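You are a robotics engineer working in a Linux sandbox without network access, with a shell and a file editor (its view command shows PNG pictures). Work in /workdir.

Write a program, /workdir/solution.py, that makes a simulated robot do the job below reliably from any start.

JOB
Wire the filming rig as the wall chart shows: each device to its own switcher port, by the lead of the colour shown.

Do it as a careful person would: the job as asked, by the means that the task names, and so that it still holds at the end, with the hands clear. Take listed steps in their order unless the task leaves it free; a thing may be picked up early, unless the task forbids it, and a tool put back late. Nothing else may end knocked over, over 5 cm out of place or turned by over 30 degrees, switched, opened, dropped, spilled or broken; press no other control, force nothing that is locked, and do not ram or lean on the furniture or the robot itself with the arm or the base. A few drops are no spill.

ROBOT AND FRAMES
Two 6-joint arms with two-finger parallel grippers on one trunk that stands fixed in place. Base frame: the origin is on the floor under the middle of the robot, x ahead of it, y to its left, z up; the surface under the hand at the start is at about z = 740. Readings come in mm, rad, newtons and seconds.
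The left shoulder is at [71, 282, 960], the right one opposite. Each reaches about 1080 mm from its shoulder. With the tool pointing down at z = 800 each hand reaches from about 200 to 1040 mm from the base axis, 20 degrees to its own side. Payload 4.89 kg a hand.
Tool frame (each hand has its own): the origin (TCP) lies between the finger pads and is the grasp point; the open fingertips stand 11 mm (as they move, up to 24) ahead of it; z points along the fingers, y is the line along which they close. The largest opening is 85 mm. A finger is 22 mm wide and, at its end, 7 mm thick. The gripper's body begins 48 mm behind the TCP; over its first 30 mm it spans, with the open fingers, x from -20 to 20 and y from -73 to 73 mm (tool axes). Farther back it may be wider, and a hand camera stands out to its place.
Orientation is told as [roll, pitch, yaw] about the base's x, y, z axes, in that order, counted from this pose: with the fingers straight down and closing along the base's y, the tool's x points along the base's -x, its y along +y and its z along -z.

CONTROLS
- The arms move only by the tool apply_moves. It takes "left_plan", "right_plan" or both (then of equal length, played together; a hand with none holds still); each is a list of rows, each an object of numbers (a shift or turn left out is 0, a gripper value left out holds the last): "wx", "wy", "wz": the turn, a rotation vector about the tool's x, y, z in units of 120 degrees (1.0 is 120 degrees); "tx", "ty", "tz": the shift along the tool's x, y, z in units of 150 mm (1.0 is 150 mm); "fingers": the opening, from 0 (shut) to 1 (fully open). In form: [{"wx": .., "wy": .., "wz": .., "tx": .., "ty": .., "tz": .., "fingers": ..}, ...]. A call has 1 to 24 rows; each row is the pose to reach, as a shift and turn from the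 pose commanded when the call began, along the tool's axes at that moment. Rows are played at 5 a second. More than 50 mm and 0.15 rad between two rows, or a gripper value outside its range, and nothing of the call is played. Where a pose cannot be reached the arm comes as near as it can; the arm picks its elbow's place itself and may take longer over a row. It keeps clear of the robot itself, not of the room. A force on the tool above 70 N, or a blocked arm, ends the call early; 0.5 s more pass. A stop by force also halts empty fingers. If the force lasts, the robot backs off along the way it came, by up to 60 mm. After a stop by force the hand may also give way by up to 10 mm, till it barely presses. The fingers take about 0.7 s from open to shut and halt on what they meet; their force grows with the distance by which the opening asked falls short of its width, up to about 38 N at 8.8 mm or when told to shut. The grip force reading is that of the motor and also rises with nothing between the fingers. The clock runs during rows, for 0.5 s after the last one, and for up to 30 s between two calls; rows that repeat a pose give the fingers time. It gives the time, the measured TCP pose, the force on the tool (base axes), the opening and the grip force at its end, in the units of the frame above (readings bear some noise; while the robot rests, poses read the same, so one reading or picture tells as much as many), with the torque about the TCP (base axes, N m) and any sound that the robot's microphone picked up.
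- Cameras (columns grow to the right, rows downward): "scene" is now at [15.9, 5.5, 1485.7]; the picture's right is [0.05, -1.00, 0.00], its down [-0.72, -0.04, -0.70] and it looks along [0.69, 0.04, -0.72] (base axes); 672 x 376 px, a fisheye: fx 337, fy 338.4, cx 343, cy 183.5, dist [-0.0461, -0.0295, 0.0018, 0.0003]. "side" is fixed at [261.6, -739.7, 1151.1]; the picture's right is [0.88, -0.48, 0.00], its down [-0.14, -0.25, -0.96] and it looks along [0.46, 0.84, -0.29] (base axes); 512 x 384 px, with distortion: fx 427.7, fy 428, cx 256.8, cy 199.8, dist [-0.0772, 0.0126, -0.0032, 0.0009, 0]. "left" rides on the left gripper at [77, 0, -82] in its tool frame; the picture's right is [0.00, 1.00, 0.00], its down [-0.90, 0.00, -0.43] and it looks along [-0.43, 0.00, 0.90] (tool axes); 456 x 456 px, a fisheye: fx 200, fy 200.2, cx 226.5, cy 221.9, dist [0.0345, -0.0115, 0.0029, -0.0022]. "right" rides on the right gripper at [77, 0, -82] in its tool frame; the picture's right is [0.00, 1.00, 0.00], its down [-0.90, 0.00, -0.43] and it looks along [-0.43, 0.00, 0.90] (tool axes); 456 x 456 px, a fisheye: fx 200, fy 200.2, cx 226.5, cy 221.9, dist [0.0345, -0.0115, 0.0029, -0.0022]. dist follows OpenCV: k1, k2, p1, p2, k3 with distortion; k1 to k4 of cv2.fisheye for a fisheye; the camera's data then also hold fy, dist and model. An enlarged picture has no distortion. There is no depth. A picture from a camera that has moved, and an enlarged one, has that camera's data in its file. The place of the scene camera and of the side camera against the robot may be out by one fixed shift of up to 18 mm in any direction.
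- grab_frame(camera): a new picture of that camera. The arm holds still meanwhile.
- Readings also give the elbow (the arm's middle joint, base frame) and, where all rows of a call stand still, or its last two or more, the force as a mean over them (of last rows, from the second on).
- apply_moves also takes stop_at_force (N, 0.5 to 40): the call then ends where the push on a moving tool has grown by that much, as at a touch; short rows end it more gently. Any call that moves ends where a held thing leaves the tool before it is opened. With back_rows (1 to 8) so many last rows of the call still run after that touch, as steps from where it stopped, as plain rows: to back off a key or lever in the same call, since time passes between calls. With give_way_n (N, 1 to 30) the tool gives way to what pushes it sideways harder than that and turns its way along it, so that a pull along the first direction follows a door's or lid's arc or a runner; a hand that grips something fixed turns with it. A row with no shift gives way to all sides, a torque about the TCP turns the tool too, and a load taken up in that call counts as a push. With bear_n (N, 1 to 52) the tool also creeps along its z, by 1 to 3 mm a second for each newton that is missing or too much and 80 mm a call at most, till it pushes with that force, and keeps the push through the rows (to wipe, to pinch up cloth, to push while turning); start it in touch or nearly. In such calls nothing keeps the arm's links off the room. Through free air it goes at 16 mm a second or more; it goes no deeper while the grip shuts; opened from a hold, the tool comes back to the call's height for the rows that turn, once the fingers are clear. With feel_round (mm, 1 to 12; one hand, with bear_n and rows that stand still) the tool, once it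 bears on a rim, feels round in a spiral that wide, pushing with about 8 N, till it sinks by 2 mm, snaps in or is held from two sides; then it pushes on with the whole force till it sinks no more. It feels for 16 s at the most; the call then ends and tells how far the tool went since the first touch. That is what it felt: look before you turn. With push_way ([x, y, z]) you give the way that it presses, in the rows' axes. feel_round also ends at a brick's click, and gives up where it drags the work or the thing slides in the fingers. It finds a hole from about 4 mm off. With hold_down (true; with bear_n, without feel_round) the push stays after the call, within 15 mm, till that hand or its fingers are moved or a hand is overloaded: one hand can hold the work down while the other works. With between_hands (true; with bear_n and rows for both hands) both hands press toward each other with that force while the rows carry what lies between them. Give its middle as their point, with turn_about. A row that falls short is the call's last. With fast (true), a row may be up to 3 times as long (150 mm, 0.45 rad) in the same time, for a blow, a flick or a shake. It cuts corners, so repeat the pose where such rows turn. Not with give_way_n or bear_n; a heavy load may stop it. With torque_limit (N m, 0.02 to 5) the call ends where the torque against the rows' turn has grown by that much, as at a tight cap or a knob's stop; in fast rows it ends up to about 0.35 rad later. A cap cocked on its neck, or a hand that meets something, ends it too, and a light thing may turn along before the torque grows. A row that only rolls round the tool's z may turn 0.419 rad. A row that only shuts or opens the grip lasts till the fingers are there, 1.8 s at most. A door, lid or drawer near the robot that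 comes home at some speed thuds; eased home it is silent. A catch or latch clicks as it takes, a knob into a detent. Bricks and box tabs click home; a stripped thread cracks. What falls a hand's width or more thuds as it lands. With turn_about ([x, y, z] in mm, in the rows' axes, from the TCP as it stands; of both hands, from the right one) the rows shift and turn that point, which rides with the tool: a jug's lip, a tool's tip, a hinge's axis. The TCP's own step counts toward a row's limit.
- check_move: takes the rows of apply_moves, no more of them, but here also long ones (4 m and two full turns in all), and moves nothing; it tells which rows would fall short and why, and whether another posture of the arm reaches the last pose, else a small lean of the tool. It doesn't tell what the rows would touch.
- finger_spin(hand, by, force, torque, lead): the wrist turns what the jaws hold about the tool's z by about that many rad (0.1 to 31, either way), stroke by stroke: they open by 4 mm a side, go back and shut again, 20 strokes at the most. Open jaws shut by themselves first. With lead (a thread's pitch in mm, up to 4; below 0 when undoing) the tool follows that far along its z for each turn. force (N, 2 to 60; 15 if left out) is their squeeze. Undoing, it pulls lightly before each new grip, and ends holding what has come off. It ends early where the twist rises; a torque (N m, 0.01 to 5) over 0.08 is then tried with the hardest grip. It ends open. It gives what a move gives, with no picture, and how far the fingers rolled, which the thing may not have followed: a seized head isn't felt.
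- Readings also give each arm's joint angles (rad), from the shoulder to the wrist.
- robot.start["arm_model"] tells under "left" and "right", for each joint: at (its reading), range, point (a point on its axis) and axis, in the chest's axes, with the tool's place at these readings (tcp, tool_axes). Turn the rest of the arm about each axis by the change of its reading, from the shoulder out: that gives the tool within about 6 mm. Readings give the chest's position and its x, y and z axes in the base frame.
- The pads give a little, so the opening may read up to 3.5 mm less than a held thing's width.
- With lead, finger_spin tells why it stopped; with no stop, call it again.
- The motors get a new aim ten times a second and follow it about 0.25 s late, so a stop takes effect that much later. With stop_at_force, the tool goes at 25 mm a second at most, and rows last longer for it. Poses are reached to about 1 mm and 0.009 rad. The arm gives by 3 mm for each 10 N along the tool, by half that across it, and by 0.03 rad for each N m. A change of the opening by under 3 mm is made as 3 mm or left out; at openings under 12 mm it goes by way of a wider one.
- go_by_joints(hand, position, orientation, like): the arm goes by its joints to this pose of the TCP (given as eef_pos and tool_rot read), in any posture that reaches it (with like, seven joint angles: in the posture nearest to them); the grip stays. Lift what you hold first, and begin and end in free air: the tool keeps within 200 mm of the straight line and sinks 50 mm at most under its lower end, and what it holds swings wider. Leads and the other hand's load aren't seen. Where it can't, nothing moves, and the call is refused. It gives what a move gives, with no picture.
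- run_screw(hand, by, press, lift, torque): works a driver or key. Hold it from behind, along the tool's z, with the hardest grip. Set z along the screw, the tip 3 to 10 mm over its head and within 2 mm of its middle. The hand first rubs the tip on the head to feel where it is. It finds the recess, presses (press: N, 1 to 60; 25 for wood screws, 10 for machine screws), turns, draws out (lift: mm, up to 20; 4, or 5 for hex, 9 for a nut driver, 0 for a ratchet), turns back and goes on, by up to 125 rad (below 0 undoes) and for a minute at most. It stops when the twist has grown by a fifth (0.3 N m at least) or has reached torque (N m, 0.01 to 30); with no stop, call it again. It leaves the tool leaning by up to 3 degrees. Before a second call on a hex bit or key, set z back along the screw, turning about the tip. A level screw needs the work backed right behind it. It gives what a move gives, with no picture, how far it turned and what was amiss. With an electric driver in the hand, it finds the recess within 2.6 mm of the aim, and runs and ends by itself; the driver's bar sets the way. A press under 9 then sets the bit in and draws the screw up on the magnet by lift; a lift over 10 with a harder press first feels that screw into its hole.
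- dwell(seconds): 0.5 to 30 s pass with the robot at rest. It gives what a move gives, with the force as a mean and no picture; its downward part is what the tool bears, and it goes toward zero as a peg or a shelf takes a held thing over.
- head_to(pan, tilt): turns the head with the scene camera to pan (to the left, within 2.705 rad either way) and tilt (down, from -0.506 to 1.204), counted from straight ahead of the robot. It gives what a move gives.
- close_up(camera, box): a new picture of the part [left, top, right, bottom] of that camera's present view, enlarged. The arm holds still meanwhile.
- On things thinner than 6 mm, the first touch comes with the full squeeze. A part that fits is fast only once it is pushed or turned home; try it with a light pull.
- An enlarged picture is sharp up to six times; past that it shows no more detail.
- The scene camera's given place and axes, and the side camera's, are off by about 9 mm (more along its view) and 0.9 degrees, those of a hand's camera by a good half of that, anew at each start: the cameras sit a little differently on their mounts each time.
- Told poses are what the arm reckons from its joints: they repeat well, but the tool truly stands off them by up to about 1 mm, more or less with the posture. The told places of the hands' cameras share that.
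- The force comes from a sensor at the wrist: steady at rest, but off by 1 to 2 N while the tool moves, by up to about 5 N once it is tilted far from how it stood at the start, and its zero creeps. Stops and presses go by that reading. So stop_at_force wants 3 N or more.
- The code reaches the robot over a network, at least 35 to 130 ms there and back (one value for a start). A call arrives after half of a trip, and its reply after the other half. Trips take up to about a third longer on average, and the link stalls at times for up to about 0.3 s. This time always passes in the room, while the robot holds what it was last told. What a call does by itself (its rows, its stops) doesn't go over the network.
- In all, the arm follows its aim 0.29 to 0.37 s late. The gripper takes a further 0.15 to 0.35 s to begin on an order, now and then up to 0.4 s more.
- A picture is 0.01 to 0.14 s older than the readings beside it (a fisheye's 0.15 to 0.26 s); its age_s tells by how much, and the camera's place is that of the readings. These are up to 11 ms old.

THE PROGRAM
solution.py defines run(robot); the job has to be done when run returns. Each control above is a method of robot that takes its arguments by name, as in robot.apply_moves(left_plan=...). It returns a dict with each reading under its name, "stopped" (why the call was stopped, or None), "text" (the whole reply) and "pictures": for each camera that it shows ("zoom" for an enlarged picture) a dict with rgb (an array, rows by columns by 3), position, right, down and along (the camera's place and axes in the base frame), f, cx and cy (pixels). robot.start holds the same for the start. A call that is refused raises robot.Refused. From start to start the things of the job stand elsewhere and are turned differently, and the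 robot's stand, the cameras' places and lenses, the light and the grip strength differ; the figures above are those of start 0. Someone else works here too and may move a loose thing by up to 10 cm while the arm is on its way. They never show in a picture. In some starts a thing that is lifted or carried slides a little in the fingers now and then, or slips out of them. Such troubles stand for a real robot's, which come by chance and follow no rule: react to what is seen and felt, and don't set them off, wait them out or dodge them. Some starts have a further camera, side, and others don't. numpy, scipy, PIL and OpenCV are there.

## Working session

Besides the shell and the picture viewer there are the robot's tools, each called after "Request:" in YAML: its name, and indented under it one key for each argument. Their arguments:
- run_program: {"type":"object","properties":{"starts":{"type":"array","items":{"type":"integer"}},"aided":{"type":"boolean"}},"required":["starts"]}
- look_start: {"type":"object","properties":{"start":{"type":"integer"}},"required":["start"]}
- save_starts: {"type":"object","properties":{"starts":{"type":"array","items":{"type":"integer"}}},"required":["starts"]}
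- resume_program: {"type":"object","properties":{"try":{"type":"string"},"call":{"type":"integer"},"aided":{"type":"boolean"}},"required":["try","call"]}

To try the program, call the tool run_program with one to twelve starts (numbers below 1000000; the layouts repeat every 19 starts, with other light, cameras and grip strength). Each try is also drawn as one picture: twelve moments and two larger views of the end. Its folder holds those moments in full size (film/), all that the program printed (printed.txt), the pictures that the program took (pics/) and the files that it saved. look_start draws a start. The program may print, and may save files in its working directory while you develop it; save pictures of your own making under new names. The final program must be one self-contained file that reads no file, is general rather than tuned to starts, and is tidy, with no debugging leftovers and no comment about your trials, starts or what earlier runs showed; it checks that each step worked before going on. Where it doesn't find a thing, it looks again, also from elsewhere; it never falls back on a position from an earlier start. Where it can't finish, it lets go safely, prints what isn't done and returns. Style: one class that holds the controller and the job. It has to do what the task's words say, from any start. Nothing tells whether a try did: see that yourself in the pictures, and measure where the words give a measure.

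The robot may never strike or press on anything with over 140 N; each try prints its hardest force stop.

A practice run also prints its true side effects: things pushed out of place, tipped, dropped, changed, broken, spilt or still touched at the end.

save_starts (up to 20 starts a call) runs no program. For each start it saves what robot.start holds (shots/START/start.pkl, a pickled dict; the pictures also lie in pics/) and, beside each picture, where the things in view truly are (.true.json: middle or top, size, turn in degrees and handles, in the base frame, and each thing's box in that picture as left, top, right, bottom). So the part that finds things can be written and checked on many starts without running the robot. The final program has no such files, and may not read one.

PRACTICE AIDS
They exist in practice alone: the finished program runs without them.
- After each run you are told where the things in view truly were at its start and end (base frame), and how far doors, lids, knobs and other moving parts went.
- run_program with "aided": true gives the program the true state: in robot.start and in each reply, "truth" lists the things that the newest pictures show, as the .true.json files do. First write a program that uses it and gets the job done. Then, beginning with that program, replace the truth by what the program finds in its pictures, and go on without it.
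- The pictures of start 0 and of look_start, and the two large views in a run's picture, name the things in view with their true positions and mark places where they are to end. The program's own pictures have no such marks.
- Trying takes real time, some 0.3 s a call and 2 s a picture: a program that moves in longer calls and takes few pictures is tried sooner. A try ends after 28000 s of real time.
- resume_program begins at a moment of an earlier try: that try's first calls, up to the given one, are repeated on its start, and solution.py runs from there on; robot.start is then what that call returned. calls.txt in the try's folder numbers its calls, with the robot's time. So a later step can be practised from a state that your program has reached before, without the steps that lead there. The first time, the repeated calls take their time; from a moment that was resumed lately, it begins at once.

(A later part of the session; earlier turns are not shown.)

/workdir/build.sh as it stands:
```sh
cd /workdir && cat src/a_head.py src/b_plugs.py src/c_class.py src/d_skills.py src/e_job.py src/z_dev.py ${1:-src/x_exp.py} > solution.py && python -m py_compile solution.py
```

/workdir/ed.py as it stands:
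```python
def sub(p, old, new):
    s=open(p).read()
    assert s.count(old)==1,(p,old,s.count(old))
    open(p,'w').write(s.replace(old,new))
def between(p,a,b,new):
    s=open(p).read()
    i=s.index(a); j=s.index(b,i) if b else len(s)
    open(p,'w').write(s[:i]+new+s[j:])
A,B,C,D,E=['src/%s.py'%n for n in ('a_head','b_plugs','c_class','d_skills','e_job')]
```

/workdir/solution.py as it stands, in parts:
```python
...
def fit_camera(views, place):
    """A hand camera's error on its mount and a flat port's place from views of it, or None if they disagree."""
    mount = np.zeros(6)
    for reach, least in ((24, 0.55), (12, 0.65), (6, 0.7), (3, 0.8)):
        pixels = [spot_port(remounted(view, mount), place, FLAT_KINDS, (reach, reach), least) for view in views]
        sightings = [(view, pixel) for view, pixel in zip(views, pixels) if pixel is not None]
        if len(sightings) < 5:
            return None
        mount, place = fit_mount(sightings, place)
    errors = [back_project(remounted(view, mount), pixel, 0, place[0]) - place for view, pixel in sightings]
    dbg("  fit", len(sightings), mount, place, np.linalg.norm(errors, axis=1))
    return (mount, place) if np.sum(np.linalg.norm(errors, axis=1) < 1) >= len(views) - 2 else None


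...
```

```bash
cd /workdir && cat src/c_class.py
```

```text
class Rigger:
    """The controller and the job."""

    def __init__(self, robot):
        self.robot = robot
        self.state = robot.start
        self.origin, self.heading = vec(0, 0, SURFACE), np.eye(3)
        self.mount = {name: np.zeros(6) for name in HANDS + ("scene",)}
        self.lens = {name: self.lens_of(name, robot.start) for name in self.mount}
        self.ports, self.lanes = {}, {}
        self.seated = set()
        self.held = None
        self.snapped = False
        self.failed_grasps = 0

    # Readings and moves

    def rebase(self, place, yaw):
        self.origin = self.origin + self.heading @ place
        self.heading = self.heading @ turn(yaw=yaw)

    def to_rig(self, point):
        return (np.array(point) - self.origin) @ self.heading

    def pose(self, hand):
        axes = self.heading.T @ turn(*self.state[hand + "_tool_rot"]) @ TOOL_DOWN
        return tool_pose(self.to_rig(self.state[hand + "_eef_pos"]), axes)

    def force(self, hand):
        return np.array(self.state[hand + "_force"]) @ self.heading

    def opening(self, hand):
        return self.state[hand + "_gripper_width"]

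    def play(self, paths, openings=None, **options):
        """Play poses for one or both hands, as steps from where they stand; tells why they stopped."""
        plans = {}
        for hand, path in paths.items():
            start = self.pose(hand)
            axes = tool_axes(start)
            rows = []
            for pose in path:
                shift = (pose[:3] - start[:3]) @ axes / 150
                spin = Rotation.from_matrix(axes.T @ tool_axes(pose)).as_rotvec() / np.radians(120)
                rows.append(dict(zip(("tx", "ty", "tz", "wx", "wy", "wz"), np.r_[shift, spin].tolist())))
                if openings and hand in openings:
                    rows[-1]["fingers"] = float(np.clip(openings[hand] / FULL_OPENING, 0, 1))
            plans[hand + "_plan"] = rows
        try:
            self.state = self.robot.apply_moves(**plans, **options)
        except self.robot.Refused as refusal:
            raise Setback(f"a move was refused: {refusal}") from refusal
        self.snapped |= "snap" in str(self.state.get("heard"))
        return self.state["stopped"]

    def path(self, hand, waypoints, step):
        poses, last = [], self.pose(hand)
        for pose in waypoints:
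            count = max(np.linalg.norm(pose[:3] - last[:3]) / step, np.linalg.norm(pose[3:] - last[3:]) / ROW_TURN)
            poses += list(np.linspace(last, pose, max(int(np.ceil(count)), 1) + 1)[1:])
            last = pose
        return poses

    def move_both(self, routes, step=ROW_SHIFT, rest=0, openings=None, **options):
        """Take hands through their waypoints together and rest for some rows at the end."""
        paths = {hand: self.path(hand, waypoints, step) for hand, waypoints in routes.items()}
        count = max(map(len, paths.values())) + rest
        paths = {hand: path + path[-1:] * (count - len(path)) for hand, path in paths.items()}
        size = int(np.ceil(count / np.ceil(count / MAX_ROWS)))
        for first in range(0, count, size):
            parts = {hand: path[first:first + size] for hand, path in paths.items()}
            stopped = self.play(parts, openings, **options)
            if stopped:
                return stopped
        return None

    def move(self, hand, *waypoints, opening=None, **options):
        openings = None if opening is None else {hand: opening}
        return self.move_both({hand: waypoints}, openings=openings, **options)

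    def grip(self, hand, opening):
        self.play({hand: [self.pose(hand)]}, {hand: opening})
        return self.opening(hand)

    # Pictures

    def lens_of(self, camera, reply):
        """A camera's data, with its place and axes told against what carries it."""
        data = reply["pictures"][camera]
        place, axes = self.carrier(camera)
        view = np.column_stack([data["right"], data["down"], data["along"]])
        return dict(data, place=(data["position"] - place) @ axes, axes=axes.T @ view)

    def carrier(self, camera):
        if camera == "scene":
            return np.zeros(3), np.eye(3)
        return np.array(self.state[camera + "_eef_pos"]), turn(*self.state[camera + "_tool_rot"]) @ TOOL_DOWN

    def zoom(self, camera, points):
        """An enlarged picture that shows the points, with its camera's place as told."""
        lens, mount = self.lens[camera], self.mount[camera]
        place, axes = self.carrier(camera)
        local = ((self.origin + points @ self.heading.T - place) @ axes - lens["place"]) @ lens["axes"]
        local = Rotation.from_rotvec(-mount[3:]).apply(local - mount[:3])
        radius = np.maximum(np.hypot(local[:, 0], local[:, 1]), 1e-6)
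        angle = np.arctan2(radius, local[:, 2])
        angle *= np.polyval(np.r_[lens["dist"][3::-1], 1], angle ** 2)
        pixels = vec(lens["cx"], lens["cy"]) + lens["f"] * local[:, :2] * (angle / radius)[:, None]
        size = vec(*lens["rgb"].shape[1::-1])
        low = np.clip(pixels.min(0) - 3, 0, size - 40)
        high = np.clip(pixels.max(0) + 4, low + 40, size)
        data = self.robot.close_up(camera=camera, box=[int(v) for v in np.r_[low, high]])["pictures"]["zoom"]
        axes = self.heading.T @ np.column_stack([data["right"], data["down"], data["along"]])
        return View(np.ascontiguousarray(data["rgb"]), self.to_rig(data["position"]), axes, data["f"],
                    vec(data["cx"], data["cy"]))

    def look(self, camera, points):
        return remounted(self.zoom(camera, points), self.mount[camera])

    def turn_head(self, pan, tilt):
        self.state = self.robot.head_to(pan=pan, tilt=tilt)
        self.lens["scene"] = self.lens_of("scene", self.robot.grab_frame(camera="scene"))

    # Getting to know the rig

    def rest_pose(self, hand):
        """A pose beside the bench, clear of the other arm and of the head's view."""
        place = self.to_rig(vec(450, 600 if hand == "left" else -600, SURFACE + 290))
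        return np.r_[place, 0, 0, 0]

    def find_rig(self):
        """Find the switcher with the head's camera and read the chart above it."""
        self.move_both({hand: [self.rest_pose(hand)] for hand in HANDS}, openings=dict.fromkeys(HANDS, FULL_OPENING))
        looks = ((0.0, 0.55), (0.25, 0.65), (-0.25, 0.65), (0.0, 0.35))
        for pan, tilt in looks:
            self.turn_head(pan, tilt)
            found = find_switcher(self.look("scene", corners((650, 1050), (-380, 480), (BUTTON_HEIGHT,))))
            if found:
                break
        else:
            raise Setback("the switcher was not found")
        self.rebase(*found)
        wall = 290.0
        for pan, tilt in looks:
            colours = read_chart(self.look("scene", corners((wall,), (-380, 380), (180, 680))), wall)
            if colours:
                return colours
            self.turn_head(pan, tilt - 0.2)
        raise Setback("the chart could not be read")

    def survey_ports(self, colours):
        """Find all ports and pair each device's with the switcher's, in the chart's order."""
        for back, lean in ((0, 0.5), (25, 0.6), (50, 0.6)):
            stance, depths = vec(-105 - back, 0, 135, 0, -lean, 0), np.arange(-84, 85, 7)
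            self.move_both({"left": [stance], "right": [raised(stance, y=-300)]}, rest=1)
            row = switcher_ports(self.ports_in({"left": self.strips("left", (-150, 150), depths)}, depths))
            if row:
                break
        else:
            raise Setback("the switcher's ports were not found")
        across = row[0].place - row[-1].place
        self.rebase(np.mean([port.place for port in row], 0) * vec(1, 1, 0), np.arctan2(-across[0], across[1]))
        for back, lean in ((0, 0.5), (25, 0.6), (-15, 0.45)):
            stance, depths = vec(-80 - back, 0, 125, 0, -lean, 0), np.arange(-30, 31, 6)
            self.move_both({"left": [raised(stance, y=130)], "right": [raised(stance, y=-290)]}, rest=1)
            views = {hand: self.strips(hand, ys, depths) for hand, ys in zip(HANDS, ((-115, 370), (-450, -125)))}
            ports = self.ports_in(views, depths)
            if len(ports) == 2 * len(colours):
                break
        else:
            raise Setback("not all ports were found")
        flat, placed = [port.place for port in ports if not port.kind.round], {}
        for ys in ((130, -290), (40, -400), (130, -400)):
            placed.update(self.calibrate({hand: min(flat, key=lambda place: abs(place[1] - y))
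                                          for hand, y in zip(HANDS, ys)}))
            if len(placed) == len(HANDS):
                break
        else:
            raise Setback("the hands' cameras could not be calibrated")
        ports = self.ports_in(views, np.mean([place[0] for place in placed.values()]) + vec(-6, 0, 6))
        slope, offset = np.polyfit([port.place[1] for port in ports], [port.place[0] for port in ports], 1)
        self.rebase(vec(offset, 0, 0), -np.arctan(slope))
        ports = [Port((port.place - vec(offset, 0, 0)) @ turn(yaw=-np.arctan(slope)), port.kind) for port in ports]
        own = [port for port in ports if abs(port.place[1]) < 2.5 * PORT_PITCH]
        devices = [port for port in ports if abs(port.place[1]) >= 2.5 * PORT_PITCH]
        if len(own) != len(colours) or [port.kind for port in own] != [port.kind for port in devices]:
            raise Setback("the devices' ports do not match the switcher's")
        self.ports = {colour: sorted(pair, key=lambda port: -port.place[1])
                      for colour, pair in zip(colours, zip(own, devices))}

    def strips(self, hand, ys, depths):
        """Enlarged pictures of a stretch of the front faces, as (view, stretch)."""
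        cuts = np.linspace(*ys, int(np.ceil((ys[1] - ys[0]) / 130)) + 1)
        return [(self.zoom(hand, corners(depths, (a - 18, b + 18), (PORT_HEIGHT,))), (a - 3, b + 3))
                for a, b in zip(cuts, cuts[1:])]

    def ports_in(self, views, depths):
        return [port for hand, strips in views.items() for port in row_of_ports(
            [item for view, ys in strips for item in scan_ports(remounted(view, self.mount[hand]), ys, depths)])]

    def calibrate(self, targets):
        """Measure how each hand's camera sits by looking at a flat port from all round; gives the ports placed."""
        stances = ((-75, 0, 35, 0, -0.5, 0), (-75, 0, 70, 0, 0.1, 0), (-65, 40, 50, 0, -0.2, -0.7),
                   (-70, 0, 60, 0.35, -0.2, 0), (-60, 0, 45, 0, 0, 0), (-70, 0, 60, -0.35, -0.2, 0),
                   (-65, -40, 50, 0, -0.2, 0.7), (-65, -100, 85, 0, -0.5, 0), (-110, 0, 55, 0, -0.2, 0),
                   (-65, 100, 85, 0, -0.5, 0))
        views = {hand: [] for hand in targets}
        for stance in stances:
            self.move_both({hand: [raised(vec(*stance), *place)] for hand, place in targets.items()}, rest=2)
            for hand, place in targets.items():
                views[hand].append(self.zoom(hand, place + corners((0,), (-40, 40), (-25, 25))))
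        placed = {}
        for hand, place in targets.items():
            fit = fit_camera(views[hand], place)
            if fit:
                self.mount[hand], placed[hand] = fit
        return placed
```

```bash
cd /workdir && cat src/d_skills.py
```

```text
    # Finding plugs

    def kind(self, colour):
        return self.ports[colour][0].kind

    def anchors(self, colour):
        """The places on the bench's plan where a lead is plugged in."""
        return [port.place[:2] for end, port in enumerate(self.ports[colour]) if (colour, end) in self.seated]

    def stretch(self, hand, pose):
        """How far a pose puts the wrist from its arm's base."""
        wrist = self.origin + self.heading @ (pose[:3] - WRIST_LENGTH * tool_axes(pose)[:, 2])
        return np.linalg.norm(wrist[:2] - ARM_BASES[hand])

    def travel(self, hand, pose, opening=None, rest=1):
        """Take an empty hand to a pose, over what lies on the bench and with the other hand out of the way."""
        for mover, goal in [(other, self.rest_pose(other)) for other in HANDS if other != hand] + [(hand, pose)]:
            start = self.pose(mover)
            route = [goal]
            if np.linalg.norm(goal[:2] - start[:2]) > 45 or abs(goal[5] - start[5]) > 0.6:
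                route = [np.r_[min(p[0], -90), p[1], max(p[2], 100), p[3:]] for p in (start, goal)] + route
            elif mover != hand:
                continue
            stopped = self.move(mover, *route, opening=opening if mover == hand else None, rest=rest)
            if stopped:
                raise Setback(f"the {mover} hand was stopped on its way: {stopped}")

    def look_from(self, stance, opening=FULL_OPENING):
        """Bring a hand to a stance, the left one unless it is far off; gives that hand."""
        hand = min(HANDS, key=lambda name: self.stretch(name, stance) - (150 if name == "left" else 0))
        self.travel(hand, stance, opening)
        return hand

    def survey(self, hand, xs, ys, step, level=THICK / 2):
        """Map the leads at a level over a part of the table, tile by tile, from where the hand stands."""
        points = grid(np.arange(*xs, step), np.arange(*ys, step), level)
        masks = {colour: np.zeros(points.shape[:2], bool) for colour in COLOURS}
        rows, columns = (np.array_split(np.arange(n), int(np.ceil(n * step / 230))) for n in points.shape[:2])
        for tile in (np.ix_(r, c) for r in rows for c in columns):
            view = self.look(hand, points[tile][[0, 0, -1, -1], [0, -1, 0, -1]])
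            rgb, shown = resample(view, points[tile])
            for colour, mask in lead_masks(rgb, step).items():
                masks[colour][tile] = mask & shown & (on_table(points[tile]) | (level > THICK))
            KEEP.append((tile, rgb))
        keep_survey(points, masks, step, view.origin)
        return Survey(masks, points, step, view.origin)

    def overview(self, y, span):
        """Survey the table's whole depth round a given y."""
        hand = self.look_from(vec(-130, y, max(0.5 * span + 120, 245), 0, 0, 0))
        front = BENCH_FRONT if y + span < BENCH_LEFT + 60 else LANES[-1] - 78
        return self.survey(hand, (front, 5), (max(y - span, BENCH_RIGHT), y + span), 0.8)

    def search(self, colour, y):
        """A lead's loose plug near a given y, else wherever it lies, and the survey that shows it."""
        for middle, span in [(y, 200)] + sorted([(-30, 440), (660, 380)], key=lambda look: abs(look[0] - y)):
            survey = self.overview(middle, span)
            plugs = [plug for plug in find_plugs(survey, colour, self.kind(colour))
                     if all(np.linalg.norm(plug.place[:2] - anchor) > 40 for anchor in self.anchors(colour))]
            if plugs:
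                return min(plugs, key=lambda plug: abs(plug.place[1] - y)), survey
        raise Setback(f"no loose {colour} plug is to be seen")

    def inspect(self, hand, colour, plug):
        """Look at a plug from close by, following it if it lies elsewhere than thought."""
        for _ in range(3):
            yaw = wrapped(plug.heading + twist_for(plug))
            x, y, _ = plug.place - turn(yaw=yaw) @ vec(12, 0, 0)
            self.travel(hand, vec(min(x, -70), y, 80, 0, -LEAN, yaw), 60, rest=2)
            x, y, _ = plug.place
            survey = self.survey(hand, (x - 50, x + 50), (y - 50, y + 50), 0.4)
            plugs = find_plugs(survey, colour, self.kind(colour))
            if not plugs:
                break
            seen = min(plugs, key=lambda other: np.linalg.norm(other.place - plug.place))
            if np.linalg.norm(seen.place - plug.place) < 14 and abs(wrapped(seen.heading - plug.heading)) < 0.35:
                return seen, survey
            plug = seen
        raise Setback(f"the {colour} plug is not where it was seen")

    # Handling plugs

    def sweep(self, hand, x, y, distance, side):
        """Reach behind a cord with shut fingertips and sweep it away from the devices."""
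        tilt = 0.58
        tips = vec(min(x + 16, -8.8), y, 4.8)
        behind = np.r_[tips + fingertip(0) * vec(-np.sin(tilt), 0, np.cos(tilt)), -side * tilt, 0, side * np.pi / 2]
        self.travel(hand, raised(behind, x=-50, z=55), opening=0)
        self.move(hand, raised(behind, x=-13, z=25), behind, step=6, rest=1, stop_at_force=10)
        dbg("  draw", x, y, distance, self.pose(hand) - behind, self.force(hand))
        swept = raised(self.pose(hand), x=x + 12 - distance - tips[0])
        self.move(hand, swept, step=8, stop_at_force=15)
        self.move(hand, raised(swept, x=3, z=50))

    def draw_out(self, hand, colour, plug):
        """Sweep a lead away from the devices till there is room to grip its plug."""
        for attempt in range(5):
            plug, survey = self.search(colour, plug.place[1])
            dbg("  hemmed?", plug.place, np.degrees(plug.heading), room_lacking(plug))
            if not hemmed_in(plug):
                return plug
            x, y = hook_point(survey, colour, plug)
            leverage = 0.7 + abs(y - plug.place[1]) / 100
            self.sweep(hand, x, y, (room_lacking(plug) + 7 + 3 * attempt) * leverage, np.sign(plug.heading))
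        raise Setback(f"the {colour} plug could not be drawn away from the devices")

    def take(self, hand, colour, plug):
        """Grip a plug by its sides: down to the table where it lies free, else above the cords near it."""
        plug, survey = self.inspect(hand, colour, self.draw_out(hand, colour, plug) if hemmed_in(plug) else plug)
        if room_lacking(plug) > 0:
            raise Setback(f"the {colour} plug lies too near the devices")
        kind, twist = self.kind(colour), twist_for(plug)
        grasps = plan_grasps(survey, colour, kind, plug)
        back, width, margin, free = grasps[self.failed_grasps % len(grasps)]
        square = free and not twist
        lean, opening = LEAN if square else 0.0, width + 2 * margin
        gap = 0.4 if square else CORD - (1.0 if width <= THICK else 0.0)
        hold = Hold(hand, finger_offset(width, lean, back, gap), lean, twist, 0.0, square)
        grasp = holding(hold, plug.place, plug.heading)
        self.move(hand, raised(grasp, z=22), opening=opening, rest=1)
        touch = grasp.copy()
        if square:
            touch[2] = THICK / 2 + finger_offset(opening, lean, back, -2)[2]
        stopped = self.move(hand, touch, step=6, rest=1, stop_at_force=28)
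        short = self.pose(hand)[2] - touch[2]
        dbg("  take", colour, hand, plug.place, np.degrees(plug.heading), back, margin, square, "short", short, self.force(hand))
        self.failed_grasps += 1
        if short > 4.5:
            raise Setback(f"the fingers landed on something beside the {colour} plug")
        table = short - 2 if square else 0.0
        if square:
            self.move(hand, raised(grasp, z=table if stopped else table + short))
        gripped = self.grip(hand, 0)
        offset = (self.pose(hand)[:3] - plug.place - vec(0, 0, table)) @ turn(yaw=plug.heading) * vec(1, 0, 1)
        dbg("  grip", gripped, offset, hold.offset, table, self.force(hand))
        if gripped < EMPTY:
            raise Setback(f"the fingers missed the {colour} plug")
        self.held = hold._replace(offset=offset, table=table, square=square and -1.5 < gripped - width < 0.8,
                                  on_edge=not kind.round and abs(gripped - THICK) < 2)
        self.failed_grasps = 0
        return plug

    def held_axes(self):
        upright = np.r_[0, 0, 0, 0, -self.held.lean, self.held.twist]
        return tool_axes(self.pose(self.held.hand)) @ tool_axes(upright).T

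    def held_place(self):
        return self.pose(self.held.hand)[:3] - self.held_axes() @ self.held.offset

    def carry(self, *stations, step=25, **options):
        """Take the held plug through stations (x, y, z, heading)."""
        hand = self.held.hand
        route = [holding(self.held, vec(*station[:3]), station[3]) for station in stations]
        stopped = self.move(hand, *route, step=step, **options)
        if stopped:
            self.grip(hand, 0)
        if self.opening(hand) < EMPTY:
            self.held = None
            raise Setback("a plug slipped out of the fingers")
        if stopped:
            raise Setback(f"a plug could not be carried on: {stopped}")

    def let_go(self, hand):
        self.held = None
        wanted = min(self.opening(hand) + 9, FULL_OPENING)
        for _ in range(3):
            if self.grip(hand, wanted) > wanted - 3:
                break
        pose = self.pose(hand)
        self.move(hand, raised(pose, *(-45 * tool_axes(pose)[:, 2])))

    def tip(self, heading):
        """From now on carry a flat plug that stood on edge rolled so far that it will fall on its broad side."""
        if self.held.on_edge:
            self.held = self.held._replace(roll=-np.copysign(TIPPING, heading))

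    def lay(self, x, y, heading):
        hand, height = self.held.hand, 19 if self.held.roll else THICK / 2 + 0.8
        self.carry((x, y, height + 9, heading))
        self.move(hand, holding(self.held, vec(x, y, height), heading), step=5, stop_at_force=12)
        self.let_go(hand)
        return Plug(vec(x, y, THICK / 2), heading)

    def park(self, plug, lane):
        """Lift a lead by the plug just taken till it hangs free, and lay it along a lane of the side table."""
        x, y, _ = plug.place
        along, end = np.pi / 2, LANE_END
        while self.stretch("left", holding(self.held, vec(lane, end, 0), along)) > ARM_REACH + 15:
            end -= 10
        self.carry((min(x, -65), y, 40, plug.heading), (min(x, -130), min(y, 180), 280, along),
                   (-190, 110, HANGING, along), step=35, rest=2)
        SNAP(self)
        self.tip(along)
        # Where the wrist allows it, turning the hand makes up the quarter turn that lands the hanging plug flat.
        turned = along if self.held.twist else along + self.held.roll
        self.carry((max(lane, BENCH_FRONT + 40), BENCH_LEFT + 20, HANGING, turned),
                   (lane, LANE_START, HANGING, turned), step=26, rest=4)
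        self.carry((lane, LANE_START + 30, HANGING - 90, turned), (lane, end - 230, 300, turned),
                   (lane, end, 28, along), step=30)
        self.lay(lane, end, along)

    # Plugging in

    def view_port(self, hand, place, length):
        """An enlarged picture of a port and of the given length before it."""
        return self.look(hand, place + corners((-length, 0), (-21, 21), (-8, 8)))

    def check_hold(self, view, kind):
        """Correct the hold by how the plug is seen to sit in the fingers."""
        gauged = gauge_plug(view, self.held_place(), self.held_axes(), kind)
        if not gauged:
            raise Setback("a plug has slid in the fingers")
        shift, pitch = gauged
        offset = (self.held.offset - tipped(np.zeros(3), pitch) - vec(shift, 0, 0)) @ turn(pitch=pitch)
        self.held = self.held._replace(offset=offset, lean=self.held.lean + pitch)

    def aim(self, port):
        """Bring the held plug up to a port; gives the port as sighted from there."""
        reach = vec(port.kind.tip + BODY / 2, 0, 0)
        place = expected = port.place + vec(0, 0, self.held.table)
        sighted = False
        for gap in (28, 18):
            self.carry(*[(*(place - reach - vec(more + gap, 0, 0)), 0) for more in (4, 0)], step=15, rest=2)
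            view = self.view_port(self.held.hand, place, gap + port.kind.tip + BODY + SLEEVE)
            keep("aim", [view, self.pose(self.held.hand), self.held, port])
            if gap > 20:
                self.check_hold(view, port.kind)
            pixel = spot_port(view, place, [port.kind])
            if pixel is not None:
                # One view cannot tell height from depth; the port's height is the surer of the two.
                seen = back_project(view, pixel, 0, expected[0])
                slope = (seen[2] - view.origin[2]) / (seen[0] - view.origin[0])
                share = (seen[2] - expected[2]) / (2.0 * slope ** 2 + 0.4)
                place = vec(expected[0] - 2.0 * slope * share, seen[1], expected[2] + 0.15 * share)
                sighted = True
                dbg("  aim", seen - expected, place - expected)
        if not sighted:
            raise Setback("the port is not to be seen past the plug")
        return port._replace(place=place)

    def push(self, port, contact, step):
        """Push the held plug at a port, harder as long as it gives, till it snaps; tells how deep it got."""
        hand = self.held.hand
        idle, load = self.force(hand), np.zeros(3)
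        dbg("  at", self.held_place() - contact, idle)
        self.snapped = False
        for _ in range(9):
            easing = 0.5 * load / STIFFNESS_ASIDE * (abs(load) > 2.5)
            goal = holding(self.held, self.held_place() + vec(step, *easing[1:]), 0)
            stopped = self.move(hand, goal, step=3, rest=1)
            load, depth = self.force(hand) - idle, self.held_place()[0] - contact[0]
            dbg("  push", self.held_place() - contact, load, self.pose(hand)[3:], self.snapped)
            on_face = depth < 1.2 and -load[0] > 10
            if self.snapped or stopped or on_face or -load[0] > FIRMEST_PUSH - 2 or depth > port.kind.tip + 4:
                break
            step = min(5, (FIRMEST_PUSH + load[0]) / STIFFNESS_AHEAD)
        slack = max(-load[0] - 2, 0) / STIFFNESS_AHEAD
        self.move(hand, holding(self.held, self.held_place() - vec(slack, 0, 0), 0), step=6, rest=1)
        dbg("  eased", self.held_place() - contact, self.force(hand) - idle)
        return depth

    def insert(self, port):
        """Plug the held plug into a port, trying round about if it meets the face; gives the port as sighted."""
        port = self.aim(port)
        contact = port.place - vec(port.kind.tip + BODY / 2, 0, 0)
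        for y, z in ((0, 0), (0, 1.5), (0, -1.3), (0, 3), (1.3, 1), (-1.3, 1)):
            for gap in (10, 6.5, 3.5):
                self.carry((*(contact + vec(-gap, y, z)), 0), rest=1)
            depth = self.push(port, contact + vec(0, y, z), 9.5)
            if self.snapped:
                self.let_go(self.held.hand)
                return port
            contact[0] += np.clip(depth, -3, 0)
            self.carry((*(self.held_place() - vec(max(depth, 0) + 8, 0, 0)), 0), step=6)
            if depth > port.kind.tip + 4:
                break
        raise Setback("a plug did not go home")

    def press_home(self, hand, port, shift):
        """Grip a plug that stands out of its port and push it in; tells whether it is home."""
        hold = Hold(hand, finger_offset(port.kind.width, LEAN, 1, 0.4), LEAN, 0, 0.0, True)
        grasp = holding(hold, port.place + vec(shift - BODY / 2, 0, 0), 0)
        self.travel(hand, raised(grasp, z=25), port.kind.width + 10)
        if self.move(hand, grasp, step=6, rest=1, stop_at_force=10) or self.grip(hand, 0) < EMPTY:
            self.let_go(hand)
            return False
        self.held = hold
        depth = self.push(port, port.place - vec(port.kind.tip + BODY / 2, 0, 0), 4)
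        self.let_go(hand)
        return self.snapped or abs(depth - port.kind.tip) < 3

    def is_home(self, colour, port):
        """Look whether a plug still sits in a port; one that stands out is pressed in."""
        x, y, z = seat = port.place - vec(BODY / 2, 0, 0)
        hand = self.look_from(vec(-65, y, 95, 0, -LEAN, 0))
        for plug in find_plugs(self.survey(hand, (x - 45, x + 30), (y - 28, y + 28), 0.4, z), colour, port.kind):
            shift, aside, _ = plug.place - seat
            dbg("  home", colour, hand, shift, aside, plug.heading)
            if abs(shift) < port.kind.tip + 4 and abs(aside) < 8 and abs(np.sin(plug.heading)) < 0.3:
                return shift > -5.5 or self.press_home(hand, port, shift)
        return spot_port(self.view_port(hand, port.place, 10), port.place, [port.kind]) is None
```

```bash
cd /workdir && cat src/e_job.py src/z_dev.py src/x_exp.py
```

```text
    # The job

    def recover(self, setback):
        """Put down what is held and lift the hands clear."""
        print(f"Setback: {setback}.")
        dbg("SETBACK", setback)
        with suppress(Setback):
            if self.held:
                x, y, z = self.held_place()
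                heading = wrapped(self.pose(self.held.hand)[5] - self.held.twist)
                if z > 100:
                    y, heading = min(y + z - 100, LANE_END - 130), np.pi / 2
                self.carry((min(x, -150), y, 45, heading))
                self.lay(min(x, -150), y, heading)
        for hand in HANDS:
            if self.pose(hand)[2] < 70 or self.held and self.held.hand == hand:
                with suppress(Setback):
                    self.let_go(hand)

    def rightward(self, colour):
        """Whether a lead's device stands to the right of the switcher."""
        return self.ports[colour][1].place[1] < -3 * PORT_PITCH

    def may_stay(self, colour, plugs):
        """Whether a lead that is alone on the bench can be wired from where it lies."""
        stretched = len(plugs) == 2 and plugs[0].place[1] - plugs[1].place[1] > 350
        return stretched and self.rightward(colour) and not any(map(hemmed_in, plugs))

    def clear_bench(self, order):
        """Park leads, topmost first, till at most one is left that can be wired first; gives what is left."""
        lying, tries = [], Counter()

        def rank(name):
            crossings, first = cover(survey, name)
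            return (crossings - len(plugs[name]) + tries[name] // 2, first, hemmed_in(plugs[name][0]),
                    self.rightward(name), -order.index(name))

        for _ in range(3 * len(order)):
            try:
                survey = self.overview(-30, 440)
                plugs = {colour: find_plugs(survey, colour, self.kind(colour)) for colour in order}
                lying = [name for name in order if any(plug.place[1] < BENCH_LEFT - 20 for plug in plugs[name])]
                dbg("bench", {c: (cover(survey, c)[0] + 1, [p.place[:2].round().tolist() for p in plugs[c]]) for c in lying})
                if len(lying) < 2 and all(self.may_stay(name, plugs[name]) for name in lying):
                    break
                colour = min(lying, key=rank)
                tries[colour] += 1
                plug = plugs[colour][0] if len(plugs[colour]) == 2 else self.search(colour, 600)[0]
                plug = self.take("left", colour, plug)
                if self.opening("left") > THICK - 2.5:
                    self.park(plug, self.lanes[colour])
                else:
                    self.relay(colour, plug, survey, plug.place[:2])
            except Setback as setback:
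                self.recover(setback)
        return lying

    def choose_hand(self, plug, port):
        """The hand to take a plug with, and whether it reaches the port too."""
        poses = [np.r_[plug.place, 0, -LEAN, plug.heading], np.r_[port.place - vec(20, 0, 0), 0, -LEAN, 0]]
        stretches = {hand: [self.stretch(hand, pose) for pose in poses] for hand in HANDS}
        hand = min(HANDS, key=lambda name: max(stretches[name]))
        if max(stretches[hand]) < ARM_REACH:
            return hand, True
        return min(HANDS, key=lambda name: stretches[name][0]), False

    def bring(self, colour, plug, port):
        """Carry a plug just taken to the front of a port, drawing its lead clear of the devices."""
        x, y, _ = plug.place
        goal, heading = port.place[1], np.clip(plug.heading, -np.pi / 2, np.pi / 2)
        near = goal + np.clip(y - goal, -120, 120)
        between = (-115, near, 55, heading / 2) if self.anchors(colour) else (np.clip(x, -220, -130), near, 45, heading)
        self.carry((min(x, -65), y, 45, plug.heading), between, (-85, goal, 48, 0))

    def relay(self, colour, plug, survey, wish):
        """Lay a plug just taken in a clear spot near a wished one, within its lead's slack."""
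        for anchor in self.anchors(colour):
            slack = np.linalg.norm(plug.place[:2] - anchor) - 40
            wish = anchor + (wish - anchor) * min(slack / np.linalg.norm(wish - anchor), 1)
        x, y = clear_spot(survey, colour, wish)
        heading = np.clip(plug.heading, -np.pi / 2, np.pi / 2)
        self.carry((min(plug.place[0], -65), plug.place[1], 45, plug.heading), (x, y, 45, heading))
        self.tip(heading)
        return self.lay(x, y, heading)

    def connect(self, colour, end, y):
        """Plug a lead's loose end, which lies near a given y, into its left (0) or right (1) port."""
        port, plug = self.ports[colour][end], None
        for _ in range(8):
            try:
                if plug is None:
                    plug, survey = self.search(colour, y)
                hand, direct = self.choose_hand(plug, port)
                plug = self.take(hand, colour, plug)
                x, y, _ = plug.place
                if direct and self.held.square:
                    self.bring(colour, plug, port)
                    self.ports[colour][end] = self.insert(port)
                    self.seated.add((colour, end))
                    return
                if self.held.on_edge and hand == "left" and not self.anchors(colour):
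                    self.park(plug, self.lanes[colour])
                    plug, y = None, LANE_START
                    continue
                nearer = vec(np.clip(x, -240, -140), y + np.clip(port.place[1] - y, -120, 120))
                plug = self.relay(colour, plug, survey, nearer if direct else vec(*HANDOVER))
                y = plug.place[1]
            except Setback as setback:
                if self.held:
                    y = self.held_place()[1]
                self.recover(setback)
                plug = None

    def wire(self, colour, y):
        """Plug in a lead's loose ends; its right one lies near a given y."""
        right = self.ports[colour][1].place[1]
        for end, near in ((1, y), (0, right + 400)):
            if (colour, end) not in self.seated:
                self.connect(colour, end, near)

    def check_ports(self):
        """Look at every wired port and forget the plugs that are no longer in."""
        for colour, end in sorted(self.seated, key=lambda item: self.ports[item[0]][item[1]].place[1]):
            try:
                if not self.is_home(colour, self.ports[colour][end]):
                    self.seated.remove((colour, end))
            except Setback as setback:
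                self.recover(setback)

    def do_job(self):
        colours = self.find_rig()
        self.survey_ports(colours)
        dbg("RIG", self.origin, self.heading[1, 0])
        order = colours[::-1]
        self.lanes = dict(zip(order, LANES))
        left_over = self.clear_bench(order)
        for _ in range(3):
            for colour in sorted(order, key=lambda name: name not in left_over):
                dbg("WIRE", colour)
                STATE(self)
                self.wire(colour, -280 if colour in left_over else LANE_START)
            STATE(self)
            self.check_ports()
            if len(self.seated) == 2 * len(colours):
                break

    def run(self):
        try:
            self.do_job()
        except Setback as setback:
            self.recover(setback)
        for hand in HANDS:
            with suppress(Setback):
                self.travel(hand, self.rest_pose(hand))
        undone = [colour for colour in COLOURS if not {(colour, 0), (colour, 1)} <= self.seated]
        print("Not wired: " + ", ".join(undone) + "." if undone else "All leads are wired.")


import pickle, time, os
np.set_printoptions(precision=3, suppress=True, linewidth=200)
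_R = []
_F = open('dbg.txt', 'w')
def dbg(*a):
    print("[%d %.0fs]" % (_R[0].n, _R[0].t) if _R else "", *[np.round(x, 3) if isinstance(x, (float, np.floating)) else x for x in a], flush=True, file=_F)
def keep(name, obj):
    os.makedirs("keep", exist_ok=True)
    pickle.dump(plain(obj), open("keep/%03d_%s.pkl" % (_R[0].n, name), "wb"))
def plain(o):
    if isinstance(o, dict): return {k: plain(v) for k, v in o.items()}
    if isinstance(o, (list, tuple)): return [plain(v) for v in o]
    return o
class Rec:
    def __init__(s, robot):
        s.r = robot; s.start = robot.start; s.Refused = robot.Refused; s.n = 0; s.t = 0; _R.append(s)
        s.f = open("log.pkl", "wb"); pickle.dump(("start", {}, robot.start), s.f); s.truth = robot.start.get("truth")
    def __getattr__(s, name):
        def call(**kw):
            r = getattr(s.r, name)(**kw); s.n += 1; s.t = r.get("time_s", s.t); s.truth = r.get("truth", s.truth)
            pickle.dump((name, kw, r), s.f); s.f.flush()
            if r.get("stopped") or r.get("heard"): dbg("  >", name, (r.get("stopped") or "")[:110], r.get("heard") or "")
            return r
        return call
VERBOSE = False
KEEP = []
def keep_survey(points, masks, step, eye):
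    rgb = np.zeros(points.shape, np.uint8)
    for tile, part in KEEP: rgb[tile] = part
    KEEP.clear()
    os.makedirs("keep", exist_ok=True)
    im = rgb[..., ::-1].copy()
    cv2.imwrite("keep/%03d_raw.png" % _R[0].n, im[::-1, ::-1])
    for k, m in masks.items():
        cv2.drawContours(im, cv2.findContours(m.astype(np.uint8), cv2.RETR_LIST, cv2.CHAIN_APPROX_NONE)[0], -1, (255, 0, 255) if k == 'white' else (255, 255, 0), 1)
    cv2.imwrite("keep/%03d_map.png" % _R[0].n, im[::-1, ::-1])
    keep("survey", [points[0, 0], points.shape, step, eye])
def SNAP(g):
    if "side" in g.robot.start["pictures"]: g.robot.grab_frame(camera="side")
    g.robot.grab_frame(camera="scene")
def STATE(g):
    keep("state", {k: v for k, v in vars(g).items() if k not in ("robot", "state")})
def WATCH(g, tag, pose, hand):
    r = g.robot.grab_frame(camera="scene")
    cv2.imwrite("keep/%03d_%s.png" % (_R[0].n, tag), r["pictures"]["scene"]["rgb"][..., ::-1])
    t = r.get("truth") or []
    dbg("  watch", tag, g.pose(hand) - pose, g.force(hand), [o for o in t if "white plug" in str(o)] if tag != "x" else "")
def run(robot):
    t=time.time()
    Rigger(Rec(robot)).run()
    dbg("real", time.time()-t)
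```

```bash
cd /workdir && python - <<'E'
from ed import *
sub(A, "np.linalg.norm(errors, axis=1) < 1) >=", "np.linalg.norm(errors, axis=1) < 1.5) >=")
E
sh build.sh && grep -n "< 1.5) >=" solution.py && tail -8 solution.py
```

```text
278:    return (mount, place) if np.sum(np.linalg.norm(errors, axis=1) < 1.5) >= len(views) - 2 else None
    r = g.robot.grab_frame(camera="scene")
    cv2.imwrite("keep/%03d_%s.png" % (_R[0].n, tag), r["pictures"]["scene"]["rgb"][..., ::-1])
    t = r.get("truth") or []
    dbg("  watch", tag, g.pose(hand) - pose, g.force(hand), [o for o in t if "white plug" in str(o)] if tag != "x" else "")
def run(robot):
    t=time.time()
    Rigger(Rec(robot)).run()
    dbg("real", time.time()-t)
```

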